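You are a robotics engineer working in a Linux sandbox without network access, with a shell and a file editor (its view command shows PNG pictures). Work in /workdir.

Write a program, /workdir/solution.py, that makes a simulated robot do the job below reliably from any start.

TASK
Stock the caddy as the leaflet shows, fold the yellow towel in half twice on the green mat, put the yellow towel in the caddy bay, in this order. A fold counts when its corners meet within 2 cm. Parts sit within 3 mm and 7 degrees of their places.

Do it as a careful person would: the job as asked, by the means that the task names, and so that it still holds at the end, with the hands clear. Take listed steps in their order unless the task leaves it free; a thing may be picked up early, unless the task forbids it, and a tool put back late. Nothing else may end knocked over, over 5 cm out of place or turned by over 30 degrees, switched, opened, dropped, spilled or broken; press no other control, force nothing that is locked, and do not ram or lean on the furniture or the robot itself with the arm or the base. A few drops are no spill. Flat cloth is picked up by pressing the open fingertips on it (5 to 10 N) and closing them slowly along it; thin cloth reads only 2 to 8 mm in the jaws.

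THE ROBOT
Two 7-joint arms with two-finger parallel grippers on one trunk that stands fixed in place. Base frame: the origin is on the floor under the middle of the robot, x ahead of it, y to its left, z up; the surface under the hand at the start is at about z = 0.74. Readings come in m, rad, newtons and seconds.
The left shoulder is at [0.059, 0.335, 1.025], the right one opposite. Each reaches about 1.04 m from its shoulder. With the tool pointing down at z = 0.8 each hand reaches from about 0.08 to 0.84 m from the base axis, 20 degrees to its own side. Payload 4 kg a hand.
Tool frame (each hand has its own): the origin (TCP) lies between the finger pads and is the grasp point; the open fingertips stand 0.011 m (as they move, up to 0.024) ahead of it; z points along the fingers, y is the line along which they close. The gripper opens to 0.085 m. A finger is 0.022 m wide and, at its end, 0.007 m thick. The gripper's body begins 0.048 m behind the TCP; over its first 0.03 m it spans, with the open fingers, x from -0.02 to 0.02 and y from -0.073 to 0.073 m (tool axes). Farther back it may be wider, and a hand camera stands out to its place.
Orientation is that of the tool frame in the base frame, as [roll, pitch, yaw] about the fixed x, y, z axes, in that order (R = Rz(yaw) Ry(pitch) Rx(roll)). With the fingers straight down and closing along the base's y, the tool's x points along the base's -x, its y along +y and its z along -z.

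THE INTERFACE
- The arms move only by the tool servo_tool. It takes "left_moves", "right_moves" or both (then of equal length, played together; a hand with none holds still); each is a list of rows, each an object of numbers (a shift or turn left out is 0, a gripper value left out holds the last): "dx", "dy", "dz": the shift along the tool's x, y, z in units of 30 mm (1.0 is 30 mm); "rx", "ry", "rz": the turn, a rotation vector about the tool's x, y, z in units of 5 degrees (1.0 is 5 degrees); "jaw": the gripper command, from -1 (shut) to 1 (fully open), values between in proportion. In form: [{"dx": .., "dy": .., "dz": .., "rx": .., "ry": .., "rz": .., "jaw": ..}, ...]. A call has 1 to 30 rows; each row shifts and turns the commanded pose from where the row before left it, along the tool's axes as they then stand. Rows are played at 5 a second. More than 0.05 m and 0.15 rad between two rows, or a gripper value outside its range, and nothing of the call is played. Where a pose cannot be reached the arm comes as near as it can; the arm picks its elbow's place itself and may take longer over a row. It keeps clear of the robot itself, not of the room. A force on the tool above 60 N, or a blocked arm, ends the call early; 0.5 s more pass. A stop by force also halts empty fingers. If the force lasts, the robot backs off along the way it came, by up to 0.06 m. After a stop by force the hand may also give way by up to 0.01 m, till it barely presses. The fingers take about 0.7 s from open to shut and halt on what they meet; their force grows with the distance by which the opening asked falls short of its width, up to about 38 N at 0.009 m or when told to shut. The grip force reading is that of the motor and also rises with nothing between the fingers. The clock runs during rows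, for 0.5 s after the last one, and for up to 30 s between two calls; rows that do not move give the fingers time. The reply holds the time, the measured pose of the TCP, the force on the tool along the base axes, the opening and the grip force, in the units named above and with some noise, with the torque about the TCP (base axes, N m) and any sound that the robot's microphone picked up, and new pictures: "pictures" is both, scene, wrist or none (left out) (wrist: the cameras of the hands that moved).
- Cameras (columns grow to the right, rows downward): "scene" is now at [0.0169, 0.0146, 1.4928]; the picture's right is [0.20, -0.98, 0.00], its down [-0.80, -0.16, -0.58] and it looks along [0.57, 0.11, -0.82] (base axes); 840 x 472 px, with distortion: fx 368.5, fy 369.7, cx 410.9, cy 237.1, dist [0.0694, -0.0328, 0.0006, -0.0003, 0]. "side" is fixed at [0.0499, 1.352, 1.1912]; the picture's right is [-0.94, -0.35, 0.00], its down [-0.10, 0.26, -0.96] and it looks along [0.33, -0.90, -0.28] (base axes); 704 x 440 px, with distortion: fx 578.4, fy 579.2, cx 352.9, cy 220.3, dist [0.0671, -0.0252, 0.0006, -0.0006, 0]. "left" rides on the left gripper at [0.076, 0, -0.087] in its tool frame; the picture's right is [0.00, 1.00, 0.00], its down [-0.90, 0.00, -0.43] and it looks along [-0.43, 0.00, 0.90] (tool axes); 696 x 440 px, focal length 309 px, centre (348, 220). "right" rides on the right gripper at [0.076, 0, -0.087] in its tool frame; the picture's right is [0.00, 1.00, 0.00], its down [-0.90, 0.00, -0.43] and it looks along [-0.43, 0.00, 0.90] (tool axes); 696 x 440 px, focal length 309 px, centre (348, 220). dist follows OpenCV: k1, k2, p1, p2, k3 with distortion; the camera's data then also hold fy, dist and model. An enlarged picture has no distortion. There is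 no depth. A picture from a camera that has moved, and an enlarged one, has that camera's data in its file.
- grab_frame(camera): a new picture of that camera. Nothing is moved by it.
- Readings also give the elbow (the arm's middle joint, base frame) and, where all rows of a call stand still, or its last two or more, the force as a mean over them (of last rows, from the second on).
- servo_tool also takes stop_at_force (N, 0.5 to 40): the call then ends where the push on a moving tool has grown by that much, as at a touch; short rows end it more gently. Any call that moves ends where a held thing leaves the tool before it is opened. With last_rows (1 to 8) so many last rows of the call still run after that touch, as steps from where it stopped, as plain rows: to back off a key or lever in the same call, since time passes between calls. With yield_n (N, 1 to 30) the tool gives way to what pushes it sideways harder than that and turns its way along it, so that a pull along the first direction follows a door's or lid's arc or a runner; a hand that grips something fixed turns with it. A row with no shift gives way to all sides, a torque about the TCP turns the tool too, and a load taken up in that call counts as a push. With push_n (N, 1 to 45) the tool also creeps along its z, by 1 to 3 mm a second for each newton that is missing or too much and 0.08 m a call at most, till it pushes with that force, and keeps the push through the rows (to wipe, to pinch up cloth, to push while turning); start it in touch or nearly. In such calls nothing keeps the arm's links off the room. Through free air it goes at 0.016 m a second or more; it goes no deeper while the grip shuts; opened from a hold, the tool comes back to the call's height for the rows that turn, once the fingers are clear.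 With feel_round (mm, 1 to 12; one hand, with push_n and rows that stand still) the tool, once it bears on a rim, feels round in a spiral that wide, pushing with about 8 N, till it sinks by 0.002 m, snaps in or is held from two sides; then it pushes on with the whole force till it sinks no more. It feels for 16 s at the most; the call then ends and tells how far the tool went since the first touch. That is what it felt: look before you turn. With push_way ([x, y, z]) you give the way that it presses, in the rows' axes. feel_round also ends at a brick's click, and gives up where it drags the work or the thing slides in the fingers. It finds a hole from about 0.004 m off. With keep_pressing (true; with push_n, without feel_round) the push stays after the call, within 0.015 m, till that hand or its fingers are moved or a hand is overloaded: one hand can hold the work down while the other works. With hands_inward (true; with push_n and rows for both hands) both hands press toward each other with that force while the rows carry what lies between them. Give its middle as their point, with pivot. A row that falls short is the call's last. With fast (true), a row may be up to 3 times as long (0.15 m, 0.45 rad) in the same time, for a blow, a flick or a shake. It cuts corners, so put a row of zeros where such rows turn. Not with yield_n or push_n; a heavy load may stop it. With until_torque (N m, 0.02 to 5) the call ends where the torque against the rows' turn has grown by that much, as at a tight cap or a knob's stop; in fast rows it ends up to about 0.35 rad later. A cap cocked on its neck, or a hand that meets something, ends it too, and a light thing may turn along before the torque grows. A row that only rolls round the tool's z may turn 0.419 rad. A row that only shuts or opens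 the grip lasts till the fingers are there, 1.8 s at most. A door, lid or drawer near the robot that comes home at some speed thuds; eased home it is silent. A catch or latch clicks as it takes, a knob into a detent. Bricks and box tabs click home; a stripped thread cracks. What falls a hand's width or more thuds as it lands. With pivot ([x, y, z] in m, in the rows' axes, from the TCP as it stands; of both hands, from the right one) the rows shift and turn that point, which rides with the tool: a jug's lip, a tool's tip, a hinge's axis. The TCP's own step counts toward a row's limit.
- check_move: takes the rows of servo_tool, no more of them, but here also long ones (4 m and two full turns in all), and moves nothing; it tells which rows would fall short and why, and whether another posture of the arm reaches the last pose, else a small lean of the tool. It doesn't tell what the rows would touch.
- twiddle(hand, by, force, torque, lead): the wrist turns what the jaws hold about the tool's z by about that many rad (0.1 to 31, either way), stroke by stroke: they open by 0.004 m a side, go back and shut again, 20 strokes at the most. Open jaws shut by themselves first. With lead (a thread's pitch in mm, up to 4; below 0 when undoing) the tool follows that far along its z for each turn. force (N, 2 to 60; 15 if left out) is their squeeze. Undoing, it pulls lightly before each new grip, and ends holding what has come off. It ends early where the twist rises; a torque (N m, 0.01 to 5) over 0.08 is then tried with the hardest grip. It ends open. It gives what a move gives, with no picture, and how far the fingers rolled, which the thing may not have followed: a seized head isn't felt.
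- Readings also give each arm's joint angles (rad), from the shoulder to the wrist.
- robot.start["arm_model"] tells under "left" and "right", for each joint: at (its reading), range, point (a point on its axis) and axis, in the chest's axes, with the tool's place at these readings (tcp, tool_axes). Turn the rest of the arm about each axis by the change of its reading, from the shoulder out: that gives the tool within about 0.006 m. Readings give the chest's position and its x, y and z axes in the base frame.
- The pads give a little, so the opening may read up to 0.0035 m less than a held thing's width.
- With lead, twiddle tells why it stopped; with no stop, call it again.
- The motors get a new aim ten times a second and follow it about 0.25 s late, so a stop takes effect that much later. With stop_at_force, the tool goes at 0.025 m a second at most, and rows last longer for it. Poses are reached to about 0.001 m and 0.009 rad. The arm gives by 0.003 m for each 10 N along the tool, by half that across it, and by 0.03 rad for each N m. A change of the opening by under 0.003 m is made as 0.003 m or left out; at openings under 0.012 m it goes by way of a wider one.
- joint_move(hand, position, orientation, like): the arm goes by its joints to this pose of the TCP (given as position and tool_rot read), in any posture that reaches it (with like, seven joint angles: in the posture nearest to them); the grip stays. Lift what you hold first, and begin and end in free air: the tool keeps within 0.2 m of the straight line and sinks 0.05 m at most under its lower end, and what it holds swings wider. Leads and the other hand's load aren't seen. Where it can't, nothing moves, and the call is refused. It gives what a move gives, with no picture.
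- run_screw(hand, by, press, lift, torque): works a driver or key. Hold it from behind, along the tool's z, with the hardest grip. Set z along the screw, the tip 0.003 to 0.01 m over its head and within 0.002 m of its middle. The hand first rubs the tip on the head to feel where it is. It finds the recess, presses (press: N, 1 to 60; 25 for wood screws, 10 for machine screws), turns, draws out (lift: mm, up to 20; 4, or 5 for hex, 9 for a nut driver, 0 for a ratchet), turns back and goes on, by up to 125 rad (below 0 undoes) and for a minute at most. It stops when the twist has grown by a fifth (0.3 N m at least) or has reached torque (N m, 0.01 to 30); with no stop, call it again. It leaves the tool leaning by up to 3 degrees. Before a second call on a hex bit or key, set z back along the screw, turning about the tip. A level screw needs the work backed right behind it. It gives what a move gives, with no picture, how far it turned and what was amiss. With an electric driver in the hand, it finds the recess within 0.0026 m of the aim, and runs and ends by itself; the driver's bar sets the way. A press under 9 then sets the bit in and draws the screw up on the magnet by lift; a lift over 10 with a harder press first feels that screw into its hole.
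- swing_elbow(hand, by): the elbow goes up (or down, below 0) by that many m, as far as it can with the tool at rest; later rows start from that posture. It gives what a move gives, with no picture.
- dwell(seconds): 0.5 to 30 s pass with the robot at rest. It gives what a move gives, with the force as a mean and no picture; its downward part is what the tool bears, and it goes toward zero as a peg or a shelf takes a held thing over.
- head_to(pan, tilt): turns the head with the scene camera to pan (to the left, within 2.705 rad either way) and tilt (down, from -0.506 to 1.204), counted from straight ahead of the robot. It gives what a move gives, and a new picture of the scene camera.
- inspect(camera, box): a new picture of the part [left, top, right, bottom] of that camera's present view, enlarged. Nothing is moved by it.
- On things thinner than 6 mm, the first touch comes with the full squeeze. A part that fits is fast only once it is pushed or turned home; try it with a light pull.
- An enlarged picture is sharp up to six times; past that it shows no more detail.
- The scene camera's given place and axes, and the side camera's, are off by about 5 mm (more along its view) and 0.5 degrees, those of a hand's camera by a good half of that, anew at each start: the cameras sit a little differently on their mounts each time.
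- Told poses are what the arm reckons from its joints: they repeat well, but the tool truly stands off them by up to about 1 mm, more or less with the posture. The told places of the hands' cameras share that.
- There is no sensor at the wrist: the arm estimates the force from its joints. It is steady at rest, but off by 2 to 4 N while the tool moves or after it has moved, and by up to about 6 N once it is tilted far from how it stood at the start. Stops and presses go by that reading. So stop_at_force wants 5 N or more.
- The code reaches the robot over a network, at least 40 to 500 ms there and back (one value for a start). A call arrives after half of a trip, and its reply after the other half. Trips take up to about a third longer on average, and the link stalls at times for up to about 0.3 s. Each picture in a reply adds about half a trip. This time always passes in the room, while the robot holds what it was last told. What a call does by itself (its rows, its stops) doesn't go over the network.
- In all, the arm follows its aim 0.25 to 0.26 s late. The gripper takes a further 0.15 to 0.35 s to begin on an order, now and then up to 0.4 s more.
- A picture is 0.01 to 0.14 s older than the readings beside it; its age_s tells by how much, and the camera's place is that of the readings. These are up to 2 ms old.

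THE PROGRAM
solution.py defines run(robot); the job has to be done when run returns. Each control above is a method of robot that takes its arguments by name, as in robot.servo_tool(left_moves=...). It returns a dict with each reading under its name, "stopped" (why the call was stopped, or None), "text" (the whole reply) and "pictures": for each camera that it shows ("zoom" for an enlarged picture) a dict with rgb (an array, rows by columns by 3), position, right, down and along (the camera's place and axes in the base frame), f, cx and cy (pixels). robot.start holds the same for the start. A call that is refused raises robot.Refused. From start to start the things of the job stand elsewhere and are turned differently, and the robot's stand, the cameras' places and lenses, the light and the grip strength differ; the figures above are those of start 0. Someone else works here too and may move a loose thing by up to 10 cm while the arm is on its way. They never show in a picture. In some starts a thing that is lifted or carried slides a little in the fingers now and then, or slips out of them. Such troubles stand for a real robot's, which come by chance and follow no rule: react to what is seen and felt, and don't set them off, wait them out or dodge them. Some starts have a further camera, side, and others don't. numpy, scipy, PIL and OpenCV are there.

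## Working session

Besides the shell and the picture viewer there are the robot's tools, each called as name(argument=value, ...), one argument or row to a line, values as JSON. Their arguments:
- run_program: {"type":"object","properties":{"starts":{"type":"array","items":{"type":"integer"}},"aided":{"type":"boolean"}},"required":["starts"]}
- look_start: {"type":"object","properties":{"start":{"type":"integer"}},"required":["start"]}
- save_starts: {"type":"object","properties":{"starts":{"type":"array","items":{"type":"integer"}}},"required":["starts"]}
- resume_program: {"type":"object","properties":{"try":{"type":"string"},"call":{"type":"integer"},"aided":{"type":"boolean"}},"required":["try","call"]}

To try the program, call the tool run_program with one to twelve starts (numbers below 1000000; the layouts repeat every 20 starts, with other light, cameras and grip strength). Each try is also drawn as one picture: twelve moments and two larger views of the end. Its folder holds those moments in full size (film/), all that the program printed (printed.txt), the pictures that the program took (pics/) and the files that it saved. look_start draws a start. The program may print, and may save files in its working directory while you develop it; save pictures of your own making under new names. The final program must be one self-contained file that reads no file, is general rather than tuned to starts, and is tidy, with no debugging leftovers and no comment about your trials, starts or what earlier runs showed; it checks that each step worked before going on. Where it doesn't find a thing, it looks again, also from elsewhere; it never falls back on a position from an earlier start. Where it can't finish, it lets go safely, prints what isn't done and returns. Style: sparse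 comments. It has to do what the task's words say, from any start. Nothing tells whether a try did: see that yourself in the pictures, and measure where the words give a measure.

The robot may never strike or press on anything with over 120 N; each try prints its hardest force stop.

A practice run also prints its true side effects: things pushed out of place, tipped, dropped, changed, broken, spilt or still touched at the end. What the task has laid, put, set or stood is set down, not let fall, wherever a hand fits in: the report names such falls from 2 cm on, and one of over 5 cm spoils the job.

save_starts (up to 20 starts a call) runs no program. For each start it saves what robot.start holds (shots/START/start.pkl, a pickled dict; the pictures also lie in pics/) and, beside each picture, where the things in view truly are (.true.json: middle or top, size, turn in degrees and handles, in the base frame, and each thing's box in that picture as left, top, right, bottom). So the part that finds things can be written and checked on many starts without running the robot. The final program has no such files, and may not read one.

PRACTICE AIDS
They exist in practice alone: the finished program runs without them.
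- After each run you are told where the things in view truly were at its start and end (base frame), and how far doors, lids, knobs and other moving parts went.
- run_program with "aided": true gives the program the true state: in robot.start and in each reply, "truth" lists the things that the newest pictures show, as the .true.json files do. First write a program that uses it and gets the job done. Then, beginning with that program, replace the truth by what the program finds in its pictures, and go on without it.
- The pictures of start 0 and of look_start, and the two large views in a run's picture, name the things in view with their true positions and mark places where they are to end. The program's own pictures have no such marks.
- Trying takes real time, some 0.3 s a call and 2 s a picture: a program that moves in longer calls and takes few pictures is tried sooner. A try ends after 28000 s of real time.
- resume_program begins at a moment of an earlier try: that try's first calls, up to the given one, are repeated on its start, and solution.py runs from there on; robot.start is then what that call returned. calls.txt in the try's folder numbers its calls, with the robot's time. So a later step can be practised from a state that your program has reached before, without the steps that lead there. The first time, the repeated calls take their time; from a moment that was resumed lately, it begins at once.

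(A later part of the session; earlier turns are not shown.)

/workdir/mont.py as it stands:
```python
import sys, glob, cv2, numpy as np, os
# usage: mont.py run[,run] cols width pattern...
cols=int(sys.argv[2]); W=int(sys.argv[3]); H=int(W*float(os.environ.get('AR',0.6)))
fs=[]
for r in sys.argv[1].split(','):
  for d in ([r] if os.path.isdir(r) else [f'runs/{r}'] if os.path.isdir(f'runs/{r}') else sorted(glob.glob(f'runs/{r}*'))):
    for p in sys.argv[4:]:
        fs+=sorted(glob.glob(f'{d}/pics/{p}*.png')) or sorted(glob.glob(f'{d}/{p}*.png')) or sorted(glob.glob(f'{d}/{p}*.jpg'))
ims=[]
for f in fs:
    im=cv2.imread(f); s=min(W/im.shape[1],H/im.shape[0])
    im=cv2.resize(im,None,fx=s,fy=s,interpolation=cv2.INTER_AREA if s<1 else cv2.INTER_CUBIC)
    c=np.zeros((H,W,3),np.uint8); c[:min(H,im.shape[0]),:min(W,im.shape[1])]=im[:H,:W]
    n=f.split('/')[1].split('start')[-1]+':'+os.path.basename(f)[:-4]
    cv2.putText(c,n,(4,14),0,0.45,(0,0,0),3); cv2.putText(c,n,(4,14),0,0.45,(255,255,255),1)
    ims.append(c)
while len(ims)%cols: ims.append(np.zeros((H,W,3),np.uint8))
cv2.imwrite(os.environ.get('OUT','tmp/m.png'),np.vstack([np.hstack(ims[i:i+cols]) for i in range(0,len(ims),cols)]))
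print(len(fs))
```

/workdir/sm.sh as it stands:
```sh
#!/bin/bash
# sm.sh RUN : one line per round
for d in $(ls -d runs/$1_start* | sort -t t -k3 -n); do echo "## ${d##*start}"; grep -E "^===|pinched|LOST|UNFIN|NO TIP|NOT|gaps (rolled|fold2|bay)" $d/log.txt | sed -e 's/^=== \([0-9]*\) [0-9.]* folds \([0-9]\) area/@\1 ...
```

```bash
cd /workdir && AR=0.64 python3 mont.py 055 3 520 cz && grep -h "gaps fold2" runs/055_start*/log.txt && ls runs/055_start6 runs/055_start6/pics | head -80
```

```text
8
   gaps fold2 max 14 [(3, [0, 0, 1]), (2, [-6, 4, 3]), (1, [-4, -9, 4]), (0, [-3, -2, 15])]
   gaps fold2 max 16 [(1, [0, 0, 1]), (3, [-15, 5, 2]), (2, [-8, 6, 3]), (0, [-13, 2, 5])]
   gaps fold2 max 32 [(1, [0, 0, 3]), (2, [-28, 12, 7]), (3, [-25, 15, 11]), (0, [-22, 11, 23])]
   gaps fold2 max 34 [(0, [0, 0, 1]), (1, [6, 1, 2]), (3, [30, -16, 3]), (2, [9, -3, 21])]
   gaps fold2 max 31 [(0, [0, 0, 1]), (3, [18, 5, 1]), (1, [25, 19, 3]), (2, [11, 10, 11])]
   gaps fold2 max 33 [(2, [0, 0, 1]), (1, [11, -13, 3]), (0, [-7, 7, 5]), (3, [8, -7, 31])]
   gaps fold2 max 13 [(3, [0, 0, 1]), (0, [-7, 4, 4]), (1, [-11, 4, 6]), (2, [-9, 6, 9])]
   gaps fold2 max 18 [(1, [0, 0, 1]), (2, [7, 1, 1]), (0, [-7, 3, 5]), (3, [3, -10, 13])]
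   gaps fold2 max 46 [(0, [0, 0, 4]), (2, [27, -24, 7]), (1, [40, 20, 10]), (3, [2, 15, 10])]
runs/055_start6:
calls.txt
cz04.jpg
cz04.pkl
film
film.png
it00.jpg
it01.jpg
it02.jpg
it03.jpg
it04.jpg
it99.jpg
log.txt
pics
printed.txt
solution.py
zb03.jpg
zg03.jpg

runs/055_start6/pics:
000_left.json
000_left.png
000_right.json
000_right.png
000_scene.json
000_scene.png
000_side.json
000_side.png
001_scene.json
001_scene.png
005_left.json
005_left.png
008_left.json
008_left.png
010_left.json
010_left.png
014_right.json
014_right.png
017_right.json
017_right.png
019_right.json
019_right.png
022_left.json
022_left.png
024_left.json
024_left.png
038_left.json
038_left.png
041_left.json
041_left.png
042_right.json
042_right.png
060_left.json
060_left.png
063_left.json
063_left.png
064_right.json
064_right.png
072_scene.json
072_scene.png
077_scene.json
077_scene.png
083_scene.json
083_scene.png
085_left.json
085_left.png
088_left.json
088_left.png
089_zoom.json
089_zoom.png
090_right.json
090_right.png
095_zoom.json
095_zoom.png
101_scene.json
101_scene.png
107_scene.json
107_scene.png
109_left.json
109_left.png
```

View /workdir/tmp/m.png

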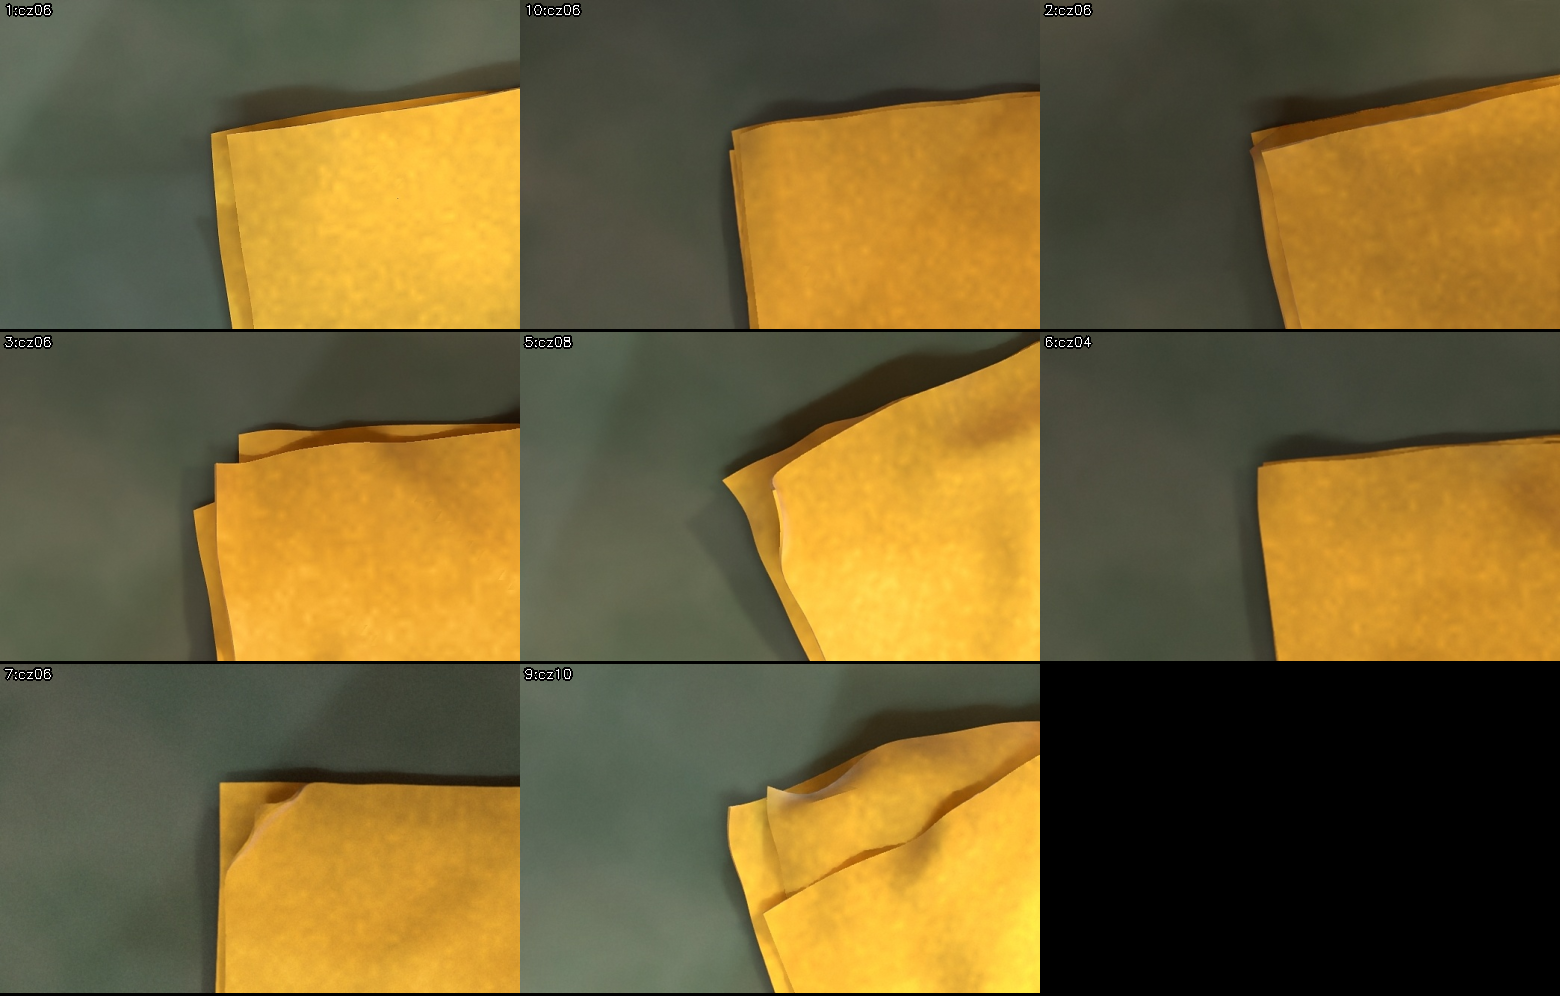

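```bash
cd /workdir && ls runs | sed 's/_start.*//' | uniq -c | tail -12; bash sm.sh 060 110 | head -150
```

```text
      1 050
      1 051
      1 052
      1 053
      1 054
     12 055
      1 056
      1 057
      1 058
      1 059
     12 060
      1 061
## 0
0 f0 0.26 [143,218] [49,29,14,2] 28  [2.3] 
1 f0 0.42 [173,356] [10,4,47,14] 20  [2.,2.] 
2 f0 0.68 [261,310] [1,6,25,5] 39  [2.9,2.] 
3 f0 0.83 [273,319] [0,5,9,11] 10  [2.,2.3] 
4 f0 0.84 [290,309] [5,4,3,17] 46  [2.,2.3] 
5 f0 0.75 [282,304] [2,4,13,10] 23  [2.,2.9] 
6 f0 0.79 [270,315] [1,6,2,3] 15  [2.3,2.9] 
7 f0 0.78 [277,299] [9,10,7,1] 21  [3.2,2.] 
8 f0 0.83 [277,316] [3,1,28,11] 41  [2.3,3.2] 
9 f0 0.82 [274,326] [15,9,10,7] 32  [2.9,2.3] 
10 f0 0.80 [271,319] [9,2,5,17] 29  [2.9,3.2] UNFINISHED the towel is not folded 
## 1
0 f0 0.26 [151,219] [29,23,24,36] 27  [6.4] 
1 f0 0.27 [140,270] [6,22,40,11] 24  [7.2] 
2 f0 0.27 [141,278] [1,25,18,0] 23  [2.8,0.0] 
3 f0 0.28 [141,266] [8,9,18,30] 20  [6.8,6.4] 
4 f0 0.34 [205,250] [34,3,55,1] 24  [2.,2.] 
5 f0 0.58 [226,278] [5,4,7,0] 28  [2.8,2.8] 
6 f0 0.61 [246,270] [9,3,1,6] 23  [2.4,5.2] 
7 f0 0.61 [239,277] [6,2,12,0] 26  [2.8,2.8] 
8 f0 0.64 [233,281] [4,11,6,6] 10  [2.4,3.2] 
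9 f0 0.63 [239,268] [1,7,2,12] 23  [2.4,2.4] 
10 f0 0.66 [246,280] [5,12,7,8] 19  [2.8,2.] UNFINISHED the towel is not folded 
## 2
0 f0 0.20 [144,197] [7,1,31,18] 26  [1.9] 
1 f0 0.44 [164,345] [1,14,64,37] 32  [2.9,2.4] 
2 f0 0.49 [250,314] [10,1,15,15] 19  [1.9,3.2] 
3 f0 0.85 [279,337] [7,13,20,2] 41  [2.4,2.4] 
4 f0 0.92 [282,333] [1,4,6,7] 20  [2.9,2.4] 
5 f0 0.92 [282,336] [4,4,5,16] 13  [2.4,2.4] 
6 f0 0.94 [288,334] [4,0,5,6] 25  [2.4,2.4] 
7 f0 0.89 [282,337] [5,7,7,0] 10  [2.4,1.9] 
8 f0 0.95 [288,333] [11,6,2,6] 18  [1.9,2.4] 
9 f0 0.91 [278,341] [7,7,2,5] 8  [2.4,1.9] 
10 f0 0.93 [279,338] [2,1,7,10] 17  [2.4,2.4] UNFINISHED the towel is not folded 
## 3
0 f0 0.28 [185,193] [73,6,9,11] 29  [6.] 
1 f0 0.32 [172,257] [19,73,26,11] 33  [5.3] 
2 f0 0.30 [138,287] [12,28,62,9] 29  [2.9] 
3 f0 0.40 [141,419] [17,161,6,7] 62  [1.9,1.9] 
4 f0 0.54 [186,354] [0,10,21,96] 61  [1.9,1.9] 
5 f0 0.84 [294,299] [8,24,2,3] 18  [1.9,2.9] 
6 f0 0.91 [302,310] [1,1,5,17] 27  [1.9,1.9] 
7 f0 0.92 [297,318] [5,14,4,9] 25  [1.9,1.9] 
8 f0 0.93 [298,316] [6,7,1,4] 37  [2.9,2.4] 
9 f0 0.93 [298,322] [5,5,13,3] 20  [1.9,2.4] 
10 f0 0.88 [296,314] [3,9,11,12] 12  [2.9,1.9] UNFINISHED the towel is not folded 
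## 4
0 f0 0.22 [129,195] [18,3,44,20] 19  [6.1] 
1 f0 0.31 [150,289] [7,76,31,24] 46  [3.7,3.1] 
2 f0 0.45 [256,277] [22,13,1,3] 23  [3.7,2.4] 
3 f0 0.64 [285,304] [13,18,16,15] 49  [2.4,2.] 
4 f0 0.77 [265,332] [6,4,4,9] 19  [2.7,2.4] 
5 f0 0.81 [272,323] [0,9,6,6] 27  [2.4,2.7] 
6 f0 0.90 [286,329] [8,6,3,5] 27  [0.0,2.4] 
7 f0 0.85 [275,338] [11,2,8,6] 33  [0.0105,2.4] 
8 f0 0.83 [265,331] [8,9,2,13] 37  [2.4,2.7] 
9 f0 0.81 [251,332] [3,2,2,6] 28  [2.7,2.] 
10 f0 0.85 [263,338] [7,7,6,2] 23  [2.7,2.4] UNFINISHED the towel is not folded 
## 5
0 f0 0.27 [148,224] [16,4,35,23] 22  [6.1] 
1 f0 0.27 [134,275] [6,4,71,11] 41 NO TIP 
2 f0 0.27 [134,275] [6,5,71,11] 40  [6.1,3.2] 
3 f0 0.29 [117,290] [10,11,1,46] 29  [4.3,8.7] 
4 f0 0.50 [254,310] [0,19,13,1] 16  [2.9,2.3] 
5 f0 0.56 [225,402] [34,5,12,12] 17  [3.2,2.9] 
6 f0 0.53 [217,400] [2,17,18,13] 19  [2.,2.9] 
7 f0 0.88 [278,332] [23,1,14,2] 19 NO TIP 
8 f0 0.89 [280,331] [23,1,12,1] 19 NO TIP 
9 f0 0.89 [279,332] [24,2,11,1] 19  [3.2,2.3] 
10 f0 0.88 [263,328] [3,6,19,17] 13  [2.3,2.3] UNFINISHED the towel is not folded 
## 6
0 f0 0.25 [155,194] [20,10,15,14] 13  [2.8] 
1 f0 0.40 [173,300] [15,15,33,28] 25  [6.8,9.6] 
2 f0 0.32 [162,303] [1,0,4,41] 17 NO TIP 
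3 f0 0.32 [162,303] [1,1,4,42] 17  [2.8,2.8] 
4 f0 0.56 [237,303] [4,14,6,6] 38  [7.6,2.4] 
5 f0 0.81 [298,299] [5,6,7,5] 36  [2.8,2.4] 
6 f0 0.89 [298,307] [2,6,5,3] 6  [2.4,3.2] 
7 f0 0.97 [301,317] [2,4,11,7] 9  [2.4,2.4] 
8 f0 0.94 [303,313] [4,4,11,7] 16  [2.4,2.8] 
9 f0 0.96 [302,316] [4,1,9,7] 25  [2.4,2.] 
10 f0 0.93 [303,312] [4,5,3,6] 25  [2.8,2.4] UNFINISHED the towel is not folded 
## 7
0 f0 0.30 [163,232] [44,32,15,11] 29  [0.5] 
1 f0 0.19 [136,171] [36,14,9,17] 22  [5.3,2.3] 
2 f0 0.37 [178,282] [13,20,23,2] 20  [3.9,3.7] 
3 f0 0.35 [164,294] [11,14,19,8] 29  [3.9,2.8] 
4 f0 0.35 [157,321] [5,25,53,8] 43  [4.8,2.1] 
5 f0 0.51 [243,281] [5,5,53,65] 32  [2.3,2.1] 
6 f0 0.80 [270,333] [5,13,7,8] 22  [2.3,2.1] 
7 f0 0.86 [274,336] [34,1,4,8] 25  [3.2,0.0] 
8 f0 0.88 [290,329] [12,25,10,8] 19  [3.2,2.3] 
9 f0 0.86 [289,330] [6,33,7,7] 25  [2.8,0.5] 
10 f0 0.37 [140,337] [34,6,21,9] 20  [2.3,2.3] LOST False [0.0,2.3] UNFINISHED the towel is not folded 
## 8
0 f0 0.26 [144,232] [19,1,49,14] 25  [5.1] 
1 f0 0.33 [157,258] [13,20,40,26] 22  [4.8] 
2 f0 0.24 [120,279] [28,1,24,14] 25  [3.3,4.5] 
3 f0 0.43 [187,283] [11,10,3,31] 19  [3.9,3.3] 
4 f0 0.70 [287,291] [7,18,12,1] 32  [3.6,2.4] 
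5 f0 0.79 [291,298] [6,4,3,4] 38  [0.0,2.4] 
6 f0 0.81 [292,300] [4,17,8,3] 36  [2.4,2.4] 
7 f0 0.91 [302,306] [5,12,0,4] 16  [2.4,2.4] 
8 f0 0.97 [299,321] [3,8,6,4] 12  [2.4,2.4]  rolled [((1,2),[-24,2,0]),((0,3),[-16,9,8])] 
9 f1 0.55 [179,304] [8,13,2,1] 9  [2.4,2.4] 
10 f1 0.49 [182,288] [42,26,2,0] 31  [2.7,3.3] UNFINISHED the towel is not folded 
## 9
0 f0 0.28 [149,240] [30,2,64,18] 27  [4.7] 
1 f0 0.32 [128,292] [28,25,18,13] 25  [8.8,2.3] 
2 f0 0.34 [145,297] [11,4,19,29] 19  [2.3,2.3] 
3 f0 0.37 [203,296] [1,30,1,13] 73  [3.1] 
4 f0 0.39 [139,424] [13,131,19,10] 56  [2.3,2.3] 
5 f0 0.53 [212,376] [113,23,1,1] 52  [2.3,2.3] 
6 f0 0.46 [184,433] [98,3,10,52] 58  [3.6,3.1] 
7 f0 0.43 [185,409] [1,24,9,1] 20  [3.1,2.3] 
8 f0 0.38 [190,397] [42,5,0,66] 65  [3.9,2.1] 
9 f0 0.43 [215,371] [6,7,2,24] 31  [3.1] 
10 f0 0.41 [168,411] [6,4,112,35] 51  [2.9,3.1] UNFINISHED the towel is not folded 
## 10
0 f0 0.22 [140,209] [8,32,27,31] 24  [4.] 
1 f0 0.23 [133,248] [4,88,7,13] 28  [4.,3.2] 
2 f0 0.29 [140,287] [1,36,16,15] 23  [1.3,4.3] 
3 f0 0.29 [162,337] [3,69,29,17] 46  [2.3,6.5] 
4 f0 0.35 [202,330] [1,1,4,2] 36  [2.9,7.9] 
5 f0 0.43 [197,380] [20,18,1,2] 20  [2.9,3.2] 
6 f0 0.46 [273,299] [1,11,1,11] 30  [3.2,3.6] LOST False [3.2,0.0] 
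7 f0 0.47 [169,326] [2,28,30,17] 24  [2.9,2.9] 
8 f0 0.42 [168,302] [3,15,15,14] 36  [2.3,2.3] 
9 f0 0.51 [159,334] [15,19,6,1] 17  [2.3,6.8] LOST False [2.3,0.0] 
10 f0 0.38 [166,326] [0,122,8,23] 49  [2.3,2.3] UNFINISHED the towel is not folded 
## 11
0 f0 0.27 [149,234] [20,24,26,57] 25  [6.1] 
1 f0 0.31 [141,303] [7,3,168,18] 38  [4.9,3.2] 
2 f0 0.53 [226,267] [1,22,1,7] 16  [2.9,2.] 
3 f0 0.61 [240,286] [1,9,0,11] 32  [6.4,2.9] LOST False [0.0,2.9] 
4 f0 0.37 [145,343] [4,9,23,94] 46  [1.7,2.3] 
5 f0 0.50 [267,273] [11,1,52,8] 22  [3.2,2.9] 
6 f0 0.76 [287,291] [1,6,5,11] 26  [2.9,2.3] 
7 f0 0.94 [302,311] [0,9,4,20] 15  [2.,2.3] 
8 f0 0.96 [300,318] [5,11,2,9] 17  [2.9,2.9] 
9 f0 0.96 [303,321] [2,1,1,12] 24  [2.9,2.3] 
10 f0 0.97 [303,317] [4,9,2,9] 16  [2.9,2.9] UNFINISHED the towel is not folded 
```

```bash
cd /workdir && AR=1 python3 mont.py 060 11 170 it0 it10
```

```text
132
```

View /workdir/tmp/m.png

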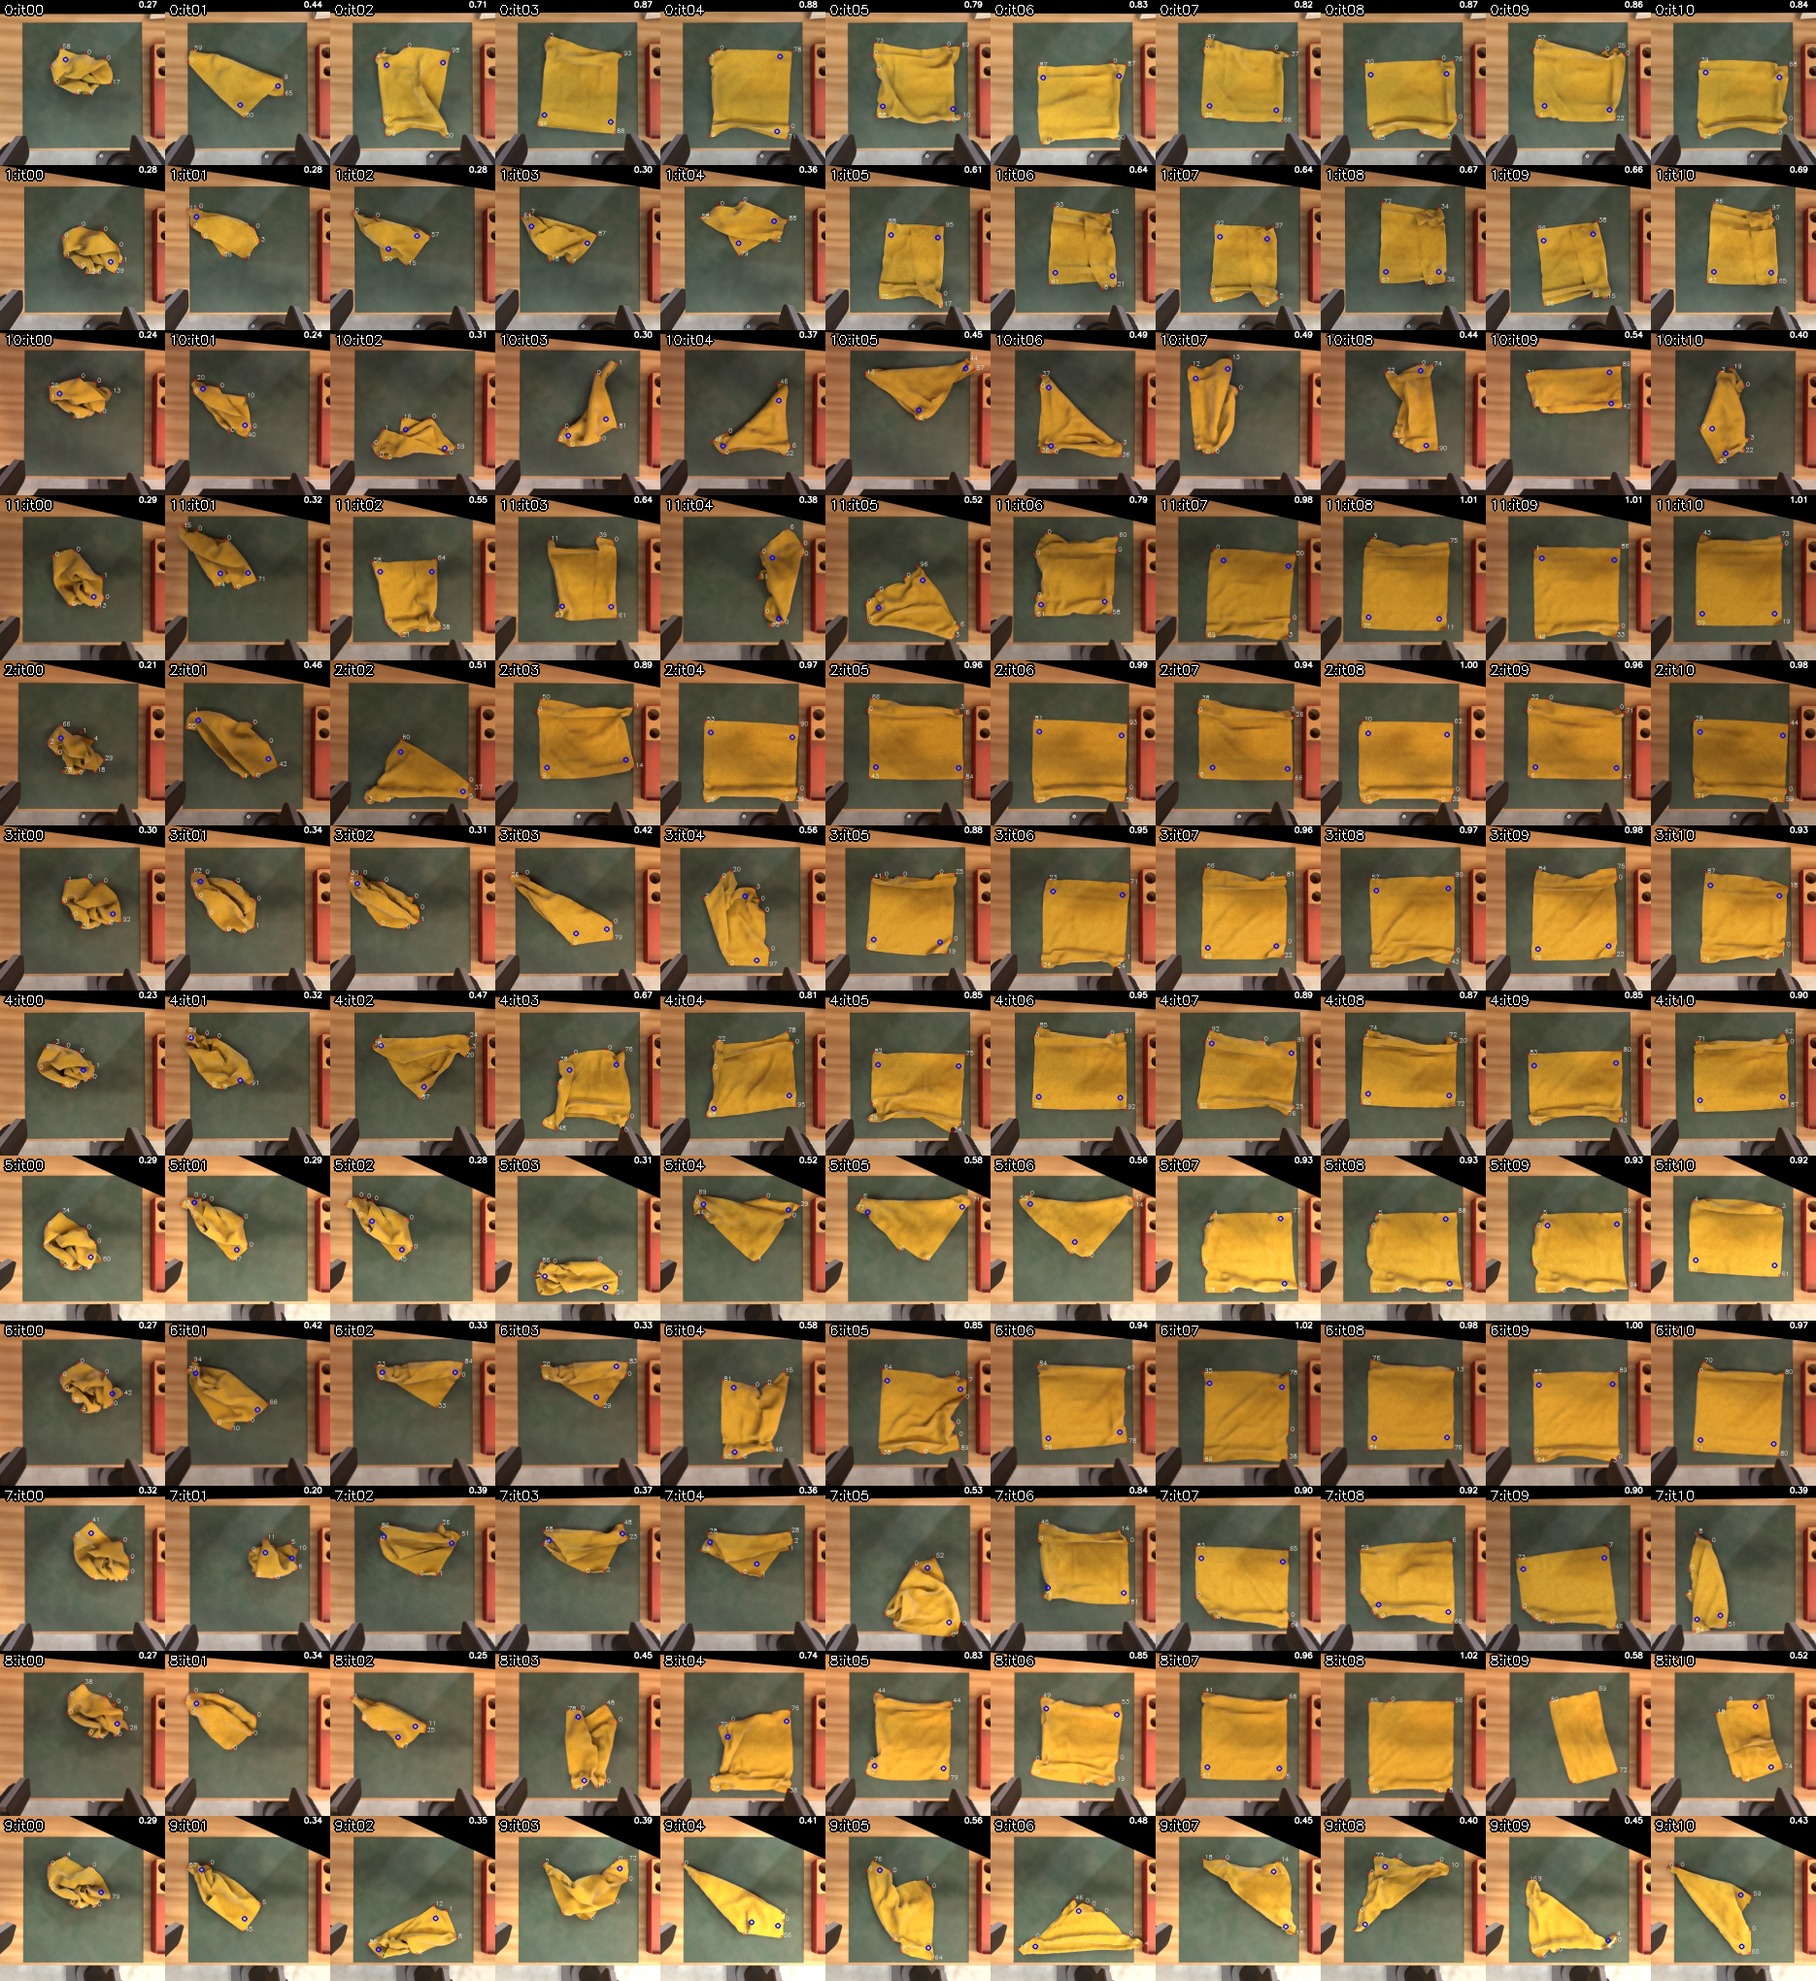

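```bash
cd /workdir && cut -c1-230 runs/055_start6/log.txt; cat mk.sh; cat exp/q1.py; nproc
```

```text
cal [[0.00102, 0.00055, -0.00183, -0.00068, 0.00064, 0.0002], [-0.00142, -9e-05, 0.00075, 0.00049, -0.00048, -0.0001]] [0.4752, -0.0596, -0.0] [0.4952, 0.2844]
=== 0 32.4 folds 0 area 0.25 box [154, 194] short [19, 10, 13, 15] stray 12 0.24 [[508, 277, 743], [517, 155, 777], [472, 218, 779], [624, 315, 743]]
   down [3.9] [7.0] [0.0]
   pinched [0.008]
=== 1 60.5 folds 0 area 0.54 box [208, 366] short [11, 27, 3, 28] stray 44 0.51 [[383, 349, 743], [610, 511, 747], [507, 248, 763], [378, 198, 743]]
   best 0.231 False
   down [1.7, 2.9] [5.5, 5.0] [0.0, -0.2]
   pinched [0.004, 0.002]
      > 80.1 stopped in row 2 (right hand): the force on the tool changed by as much as was asked
   taut 265
=== 2 96.5 folds 0 area 1.04 box [303, 330] short [4, 7, 11, 9] stray 9 0.98 [[632, 130, 754], [655, 414, 743], [338, 432, 743], [325, 135, 747]]
   centre left moved [3, 1] edge 327
   centre right moved [2, 3] edge 327
   aims {'left': [(144, -267), (156, 18), (-161, 24), (-163, -273)], 'right': [(145, -15), (157, 270), (-160, 276), (-162, -21)]} [(-1.61, 0.0), (-1.61, 0.0)]
   down [2.1, 1.8] [5.4, 5.3] [0.0, 0.0]
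   pinched [0.0028, 0.0024]
   hanging [[347, 302, 35], [630, 372, 30], [623, 404, 29], [346, 326, 31]]
   gaps fold1 [((1, 2), [-1, 2, 1]), ((0, 3), [-2, 1, 9])]
   dragged [(3.4, 4.5), (3.3, 1.6)]
   gaps rolled [((1, 2), [7, 6, 2]), ((0, 3), [3, 4, 9])]
=== 3 143.4 folds 1 area 0.54 box [172, 308] short [11, 8, 2, 3] stray 8 0.52 [[354, 268, 743], [640, 340, 743], [647, 335, 745], [359, 266, 752]]
   centre left moved [2, -25] edge 305
   centre right moved [0, 2] edge 298
   aims {'left': [(-150, -13), (144, -13), (150, -20), (-146, -16)], 'right': [(-149, 146), (146, 146), (151, 139), (-145, 143)]} [(-1.32, 0.0), (1.82, 0.1)]
   down [1.9, 2.5] [4.8, 4.9] [0.0, 0.1]
   pinched [0.0044, 0.0024]
   hanging [[583, 293, 28], [587, 297, 27], [600, 297, 32], [562, 293, 33]]
   gaps fold2 max 13 [(3, [0, 0, 1]), (0, [-7, 4, 4]), (1, [-11, 4, 6]), (2, [-9, 6, 9])]
=== 4 182.9 folds 2 area 0.27 box [156, 171] short [7, 5, 8, 5] stray 6 0.26 [[527, 306, 746], [531, 306, 748], [529, 308, 751], [520, 302, 743]]
   toe moved [2, 0]
   toe moved [2, 3]
   pinched [0.0044, 0.0036]
   hanging [[501, 11, 54], [502, 7, 54], [519, 13, 73], [483, 16, 66]]
   gaps bay max 49 [(3, [0, 0, 3]), (0, [-41, 13, 8]), (1, [-48, 8, 10]), (2, [-33, 17, 11])]
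   gaps end max 49 [(3, [0, 0, 3]), (0, [41, 13, 8]), (1, [48, 8, 10]), (2, [33, 17, 11])]
#!/bin/bash
cat "$@" > /workdir/solution.py
python3 -m py_compile /workdir/solution.py


def tr(b, tag, box=(248, 150, 448, 290)):
    b.n = getattr(b, "n", 0) + 1
    zoom(b, "left", "t%02d" % b.n, box)
    b.note(b.robot.grab_frame(camera="scene"))
    log(b.n, tag, mm(b.fingertips("left") - [0, 0, MAT]), (1000 * (C(b) - [0, 0, MAT])).round().astype(int).tolist())


def run(robot):
    b = resumed(robot)
    b.note(robot.grab_frame(camera="scene"))
    c = C(b)[0]
    out = unit(c[:2] - C(b)[:, :2].mean(0))
    yaw = np.pi / 2 + 0.0
    b.fly("left", *posture("left", c[:2] - 0.006 * out, 0.05, np.pi, b.posts()), 0.0)
    b.move("left", w=0.0)
    tr(b, "over")
    for force, wait, inset in ((8, 0, 0.006), (35, 0, 0.006), (35, 25, 0.006), (35, 5, 0.016), (35, 5, 0.0)):
        xy = c[:2] - inset * out
        b.go({"left": [posture("left", xy - 0.008 * out, 0.022, np.pi, b.posts()), posture("left", xy, 0.005, np.pi, b.posts())]}, speed=0.04)
        b.play({"left": [{"jaw": -1}] * 8}, push_n=force, keep_pressing=True)
        if wait:
            b.note(robot.dwell(seconds=wait))
        tr(b, "press %s %s %s F %s" % (force, wait, inset, b.force("left")), (248, 230, 448, 370))
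        b.go({"left": [posture("left", xy, 0.05, np.pi, b.posts())]}, speed=0.04)
        tr(b, "off")
    b.note(robot.dwell(seconds=30))
    tr(b, "later")
2
```

```bash
cd /workdir && AR=1 python3 mont.py 055_start0,055_start4,055_start8,055_start11 11 170 it0 it10
```

```text
44
```

View /workdir/tmp/m.png

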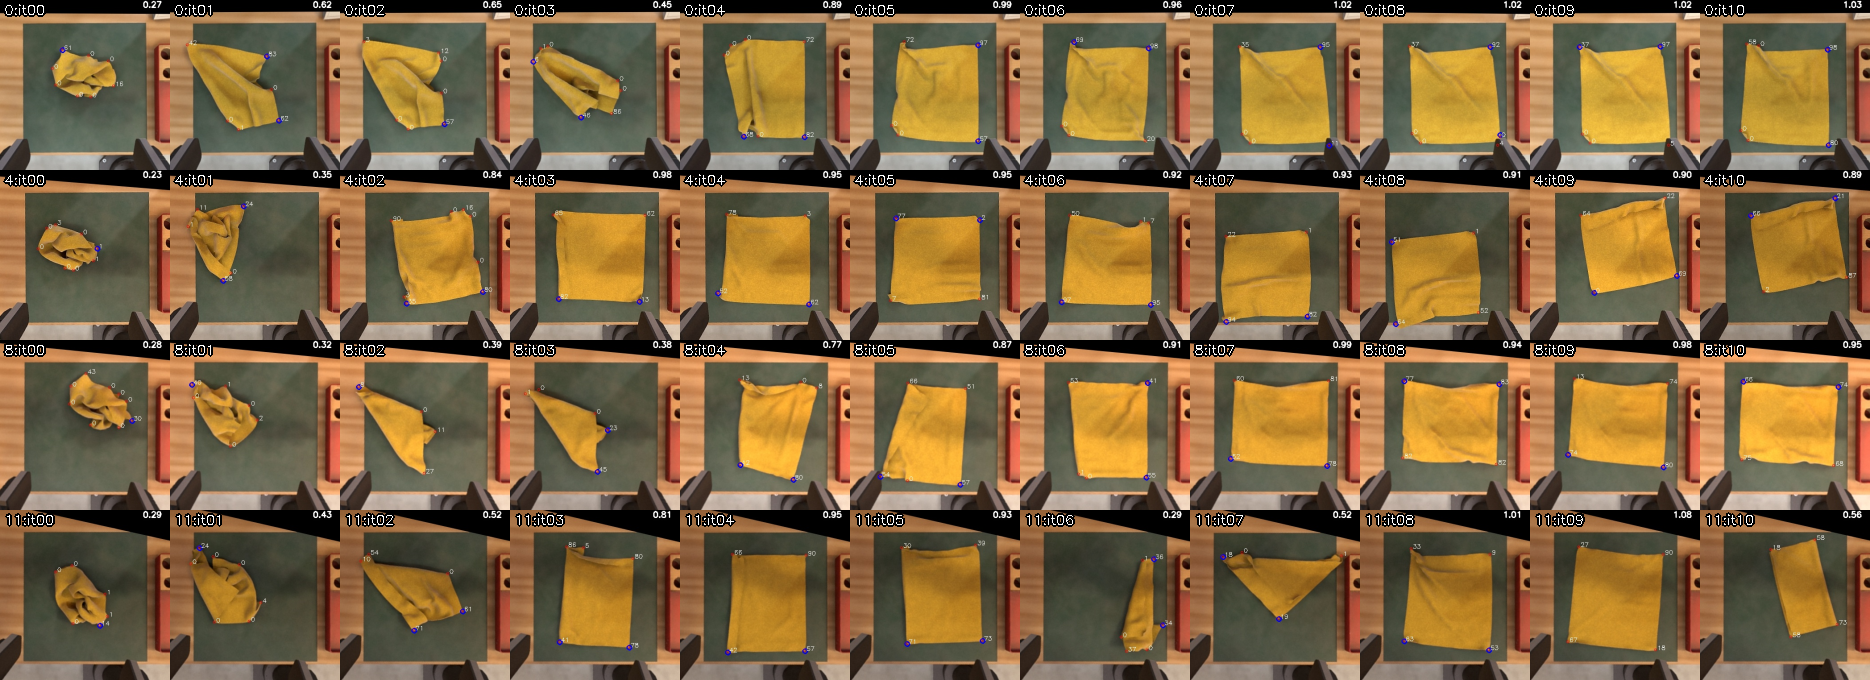

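```bash
cd /workdir && for s in 1 2 3 5 6 7 9 10 11; do echo "# $s"; grep -E "^===|gaps|hanging|centre|aims" runs/055_start$s/log.txt | awk '/folds 0/{last=$0; next} {if(last){print last; last=""}; print}' | grep -v aims | sed 's/, /,/g' | cut -c1-200 | head -11; done; grep -A1 "^===" runs/055_start0/log.txt | tail -12 | cut -c1-200
```

```text
# 1
=== 4 177.3 folds 0 area 0.98 box [301,327] short [4,8,3,1] stray 9 0.93 [[512,398,743],[790,367,757],[770,65,749],[480,76,755]]
   centre left moved [11,0] edge 289
   centre right moved [3,0] edge 299
   hanging [[746,349,31],[751,305,54],[447,241,36],[443,273,36]]
   gaps fold1 [((1,0),[-26,22,7]),((2,3),[-2,5,16])]
   gaps rolled [((1,0),[-18,23,9]),((2,3),[8,3,16])]
=== 5 221.0 folds 1 area 0.52 box [157,329] short [10,9,1,1] stray 14 0.5 [[769,273,752],[751,250,743],[453,205,743],[458,198,759]]
   centre left moved [0,-27] edge 336
   centre right moved [0,7] edge 329
   hanging [[706,243,41],[684,230,40],[683,258,31],[666,246,44]]
   gaps fold2 max 14 [(3,[0,0,1]),(2,[-6,4,3]),(1,[-4,-9,4]),(0,[-3,-2,15])]
# 2
=== 4 158.0 folds 0 area 1.01 box [301,325] short [3,5,3,3] stray 5 0.96 [[733,63,743],[745,343,745],[427,358,748],[430,62,743]]
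   centre left moved [5,1] edge 323
   centre right moved [2,-1] edge 322
   hanging [[394,255,34],[678,302,28],[686,324,25],[409,257,37]]
   gaps fold1 [((1,2),[-1,7,18]),((0,3),[2,15,0])]
   gaps rolled [((1,2),[6,9,14]),((3,0),[-8,-10,1])]
=== 5 196.2 folds 1 area 0.53 box [170,310] short [9,7,0,1] stray 7 0.51 [[408,203,747],[693,275,743],[703,271,757],[420,198,746]]
   centre left moved [2,-24] edge 310
   centre right moved [2,0] edge 302
   hanging [[626,234,27],[638,235,32],[656,228,41],[630,229,53]]
   gaps fold2 max 34 [(0,[0,0,1]),(1,[6,1,2]),(3,[30,-16,3]),(2,[9,-3,21])]
# 3
=== 4 165.4 folds 0 area 0.96 box [298,328] short [4,9,2,3] stray 11 0.92 [[607,138,748],[649,420,767],[340,435,754],[338,151,755]]
   centre left moved [8,0] edge 340
   centre right moved [18,1] edge 298
   hanging [[359,291,30],[637,354,28],[638,389,33],[366,323,33]]
   gaps fold1 [((1,2),[3,7,10]),((0,3),[1,12,13])]
   gaps rolled [((1,2),[10,8,10]),((0,3),[11,13,15])]
=== 5 202.6 folds 1 area 0.53 box [169,305] short [13,5,2,1] stray 9 0.51 [[367,262,743],[651,331,743],[661,323,753],[382,254,758]]
   centre left moved [0,-25] edge 304
   centre right moved [3,2] edge 300
   hanging [[564,276,9],[561,289,42],[593,282,34],[550,281,39]]
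   gaps fold2 max 31 [(0,[0,0,1]),(3,[18,5,1]),(1,[25,19,3]),(2,[11,10,11])]
# 5
=== 6 240.0 folds 0 area 1.01 box [301,329] short [1,10,3,11] stray 7 0.97 [[637,266,753],[634,-12,743],[327,-47,743],[327,240,759]]
   centre left moved [2,0] edge 329
   centre right moved [2,1] edge 323
   hanging [[646,220,28],[371,169,38],[348,162,30],[624,249,35]]
   gaps fold1 [((0,3),[9,-16,20]),((1,2),[-20,-17,1])]
   gaps rolled [((0,3),[19,-14,19]),((1,2),[-8,-16,0])]
=== 7 280.8 folds 1 area 0.53 box [168,306] short [5,8,3,1] stray 8 0.51 [[656,191,743],[383,106,750],[365,110,750],[647,169,762]]
   centre left moved [-2,-25] edge 303
   centre right moved [-2,2] edge 300
   hanging [[576,152,25],[559,138,44],[561,150,32],[600,141,47]]
   gaps fold2 max 33 [(2,[0,0,1]),(1,[11,-13,3]),(0,[-7,7,5]),(3,[8,-7,31])]
# 6
=== 2 96.5 folds 0 area 1.04 box [303,330] short [4,7,11,9] stray 9 0.98 [[632,130,754],[655,414,743],[338,432,743],[325,135,747]]
   centre left moved [3,1] edge 327
   centre right moved [2,3] edge 327
   hanging [[347,302,35],[630,372,30],[623,404,29],[346,326,31]]
   gaps fold1 [((1,2),[-1,2,1]),((0,3),[-2,1,9])]
   gaps rolled [((1,2),[7,6,2]),((0,3),[3,4,9])]
=== 3 143.4 folds 1 area 0.54 box [172,308] short [11,8,2,3] stray 8 0.52 [[354,268,743],[640,340,743],[647,335,745],[359,266,752]]
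   centre left moved [2,-25] edge 305
   centre right moved [0,2] edge 298
   hanging [[583,293,28],[587,297,27],[600,297,32],[562,293,33]]
   gaps fold2 max 13 [(3,[0,0,1]),(0,[-7,4,4]),(1,[-11,4,6]),(2,[-9,6,9])]
# 7
=== 4 159.2 folds 0 area 0.96 box [301,321] short [15,7,8,1] stray 12 0.91 [[606,457,751],[636,172,755],[327,179,743],[347,468,748]]
   centre left moved [16,1] edge 308
   centre right moved [12,-2] edge 314
   hanging [[638,417,30],[362,347,42],[352,362,32],[629,438,33]]
   gaps fold1 [((0,3),[8,-6,6]),((1,2),[-7,-6,2])]
   gaps rolled [((0,3),[17,-5,7]),((1,2),[3,-6,0])]
=== 5 196.7 folds 1 area 0.53 box [171,303] short [7,11,1,1] stray 8 0.51 [[647,399,743],[369,321,749],[364,317,749],[646,381,750]]
   centre left moved [-1,-25] edge 299
   centre right moved [-2,3] edge 298
   hanging [[563,356,25],[555,356,34],[551,357,31],[578,347,36]]
   gaps fold2 max 18 [(1,[0,0,1]),(2,[7,1,1]),(0,[-7,3,5]),(3,[3,-10,13])]
# 9
=== 7 288.0 folds 0 area 0.99 box [298,328] short [4,7,13,5] stray 9 0.96 [[639,271,760],[355,283,748],[357,-42,743],[638,-30,754]]
   centre left moved [6,1] edge 296
   centre right moved [10,1] edge 297
   hanging [[660,206,33],[655,237,32],[346,144,35],[359,124,38]]
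   gaps fold1 [((0,1),[0,-5,11]),((3,2),[5,-2,1])]
   gaps rolled [((0,1),[8,-5,11]),((3,2),[12,-4,3])]
=== 8 329.8 folds 1 area 0.53 box [156,332] short [7,8,1,2] stray 5 0.51 [[672,182,746],[669,173,757],[357,89,746],[358,102,743]]
   centre left moved [2,-25] edge 333
   centre right moved [2,3] edge 329
=== 9 361.7 folds 1 area 0.46 box [159,297] short [14,10,2,2] stray 11 0.44 [[660,160,748],[632,162,751],[379,106,745],[368,105,743]]
   centre left moved [0,-26] edge 294
# 10
=== 4 164.6 folds 0 area 1.03 box [304,330] short [5,5,9,4] stray 10 0.98 [[309,416,743],[325,125,755],[637,136,756],[627,424,746]]
   centre left moved [7,-1] edge 315
   centre right moved [3,1] edge 327
   hanging [[592,383,28],[307,328,32],[303,307,35],[587,379,24]]
   gaps fold1 [((3,0),[-1,3,1]),((2,1),[0,9,12])]
   gaps rolled [((3,0),[8,4,2]),((2,1),[12,10,15])]
=== 5 207.5 folds 1 area 0.54 box [170,308] short [8,6,1,2] stray 6 0.52 [[602,342,745],[324,258,758],[311,267,743],[596,349,743]]
   centre left moved [-3,-26] edge 308
   centre right moved [0,2] edge 301
   hanging [[583,299,31],[554,296,40],[578,303,25],[580,305,24]]
   gaps fold2 max 16 [(1,[0,0,1]),(3,[-15,5,2]),(2,[-8,6,3]),(0,[-13,2,5])]
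# 11
=== 9 335.5 folds 0 area 1.03 box [303,331] short [2,8,3,7] stray 14 0.98 [[349,393,757],[320,101,743],[636,77,756],[668,358,746]]
   centre left moved [0,-1] edge 331
   centre right moved [7,3] edge 329
   hanging [[636,343,31],[361,261,38],[359,242,30],[635,328,28]]
   gaps fold1 [((3,0),[0,2,14]),((2,1),[-2,8,1])]
   gaps rolled [((3,0),[8,2,12]),((2,1),[6,7,4])]
=== 10 371.1 folds 1 area 0.53 box [170,305] short [6,7,1,2] stray 5 0.51 [[652,282,758],[370,212,747],[362,216,743],[648,289,746]]
   centre left moved [0,-25] edge 303
   centre right moved [3,3] edge 300
   hanging [[591,248,36],[566,242,40],[576,250,27],[582,251,30]]
   gaps fold2 max 32 [(1,[0,0,3]),(2,[-28,12,7]),(3,[-25,15,11]),(0,[-22,11,23])]
--
=== 7 267.4 folds 0 area 0.98 box [298, 345] short [1, 24, 7, 6] stray 27 0.94 [[414, 150, 745], [436, 423, 757], [735, 451, 755], [732, 184, 755]]
   best 0.204 True
--
=== 8 277.0 folds 0 area 0.98 box [299, 344] short [1, 25, 10, 7] stray 27 0.94 [[414, 150, 745], [436, 423, 757], [735, 451, 755], [732, 184, 755]]
   best 0.126 True
--
=== 9 286.6 folds 0 area 0.98 box [298, 345] short [1, 24, 9, 6] stray 27 0.94 [[414, 150, 745], [436, 423, 757], [735, 451, 755], [732, 184, 755]]
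   best 0.157 False
--
=== 10 326.0 folds 0 area 0.98 box [300, 332] short [24, 9, 3, 1] stray 27 0.94 [[402, 190, 743], [446, 461, 758], [746, 460, 751], [725, 191, 751]]
   best 0.282 True
```

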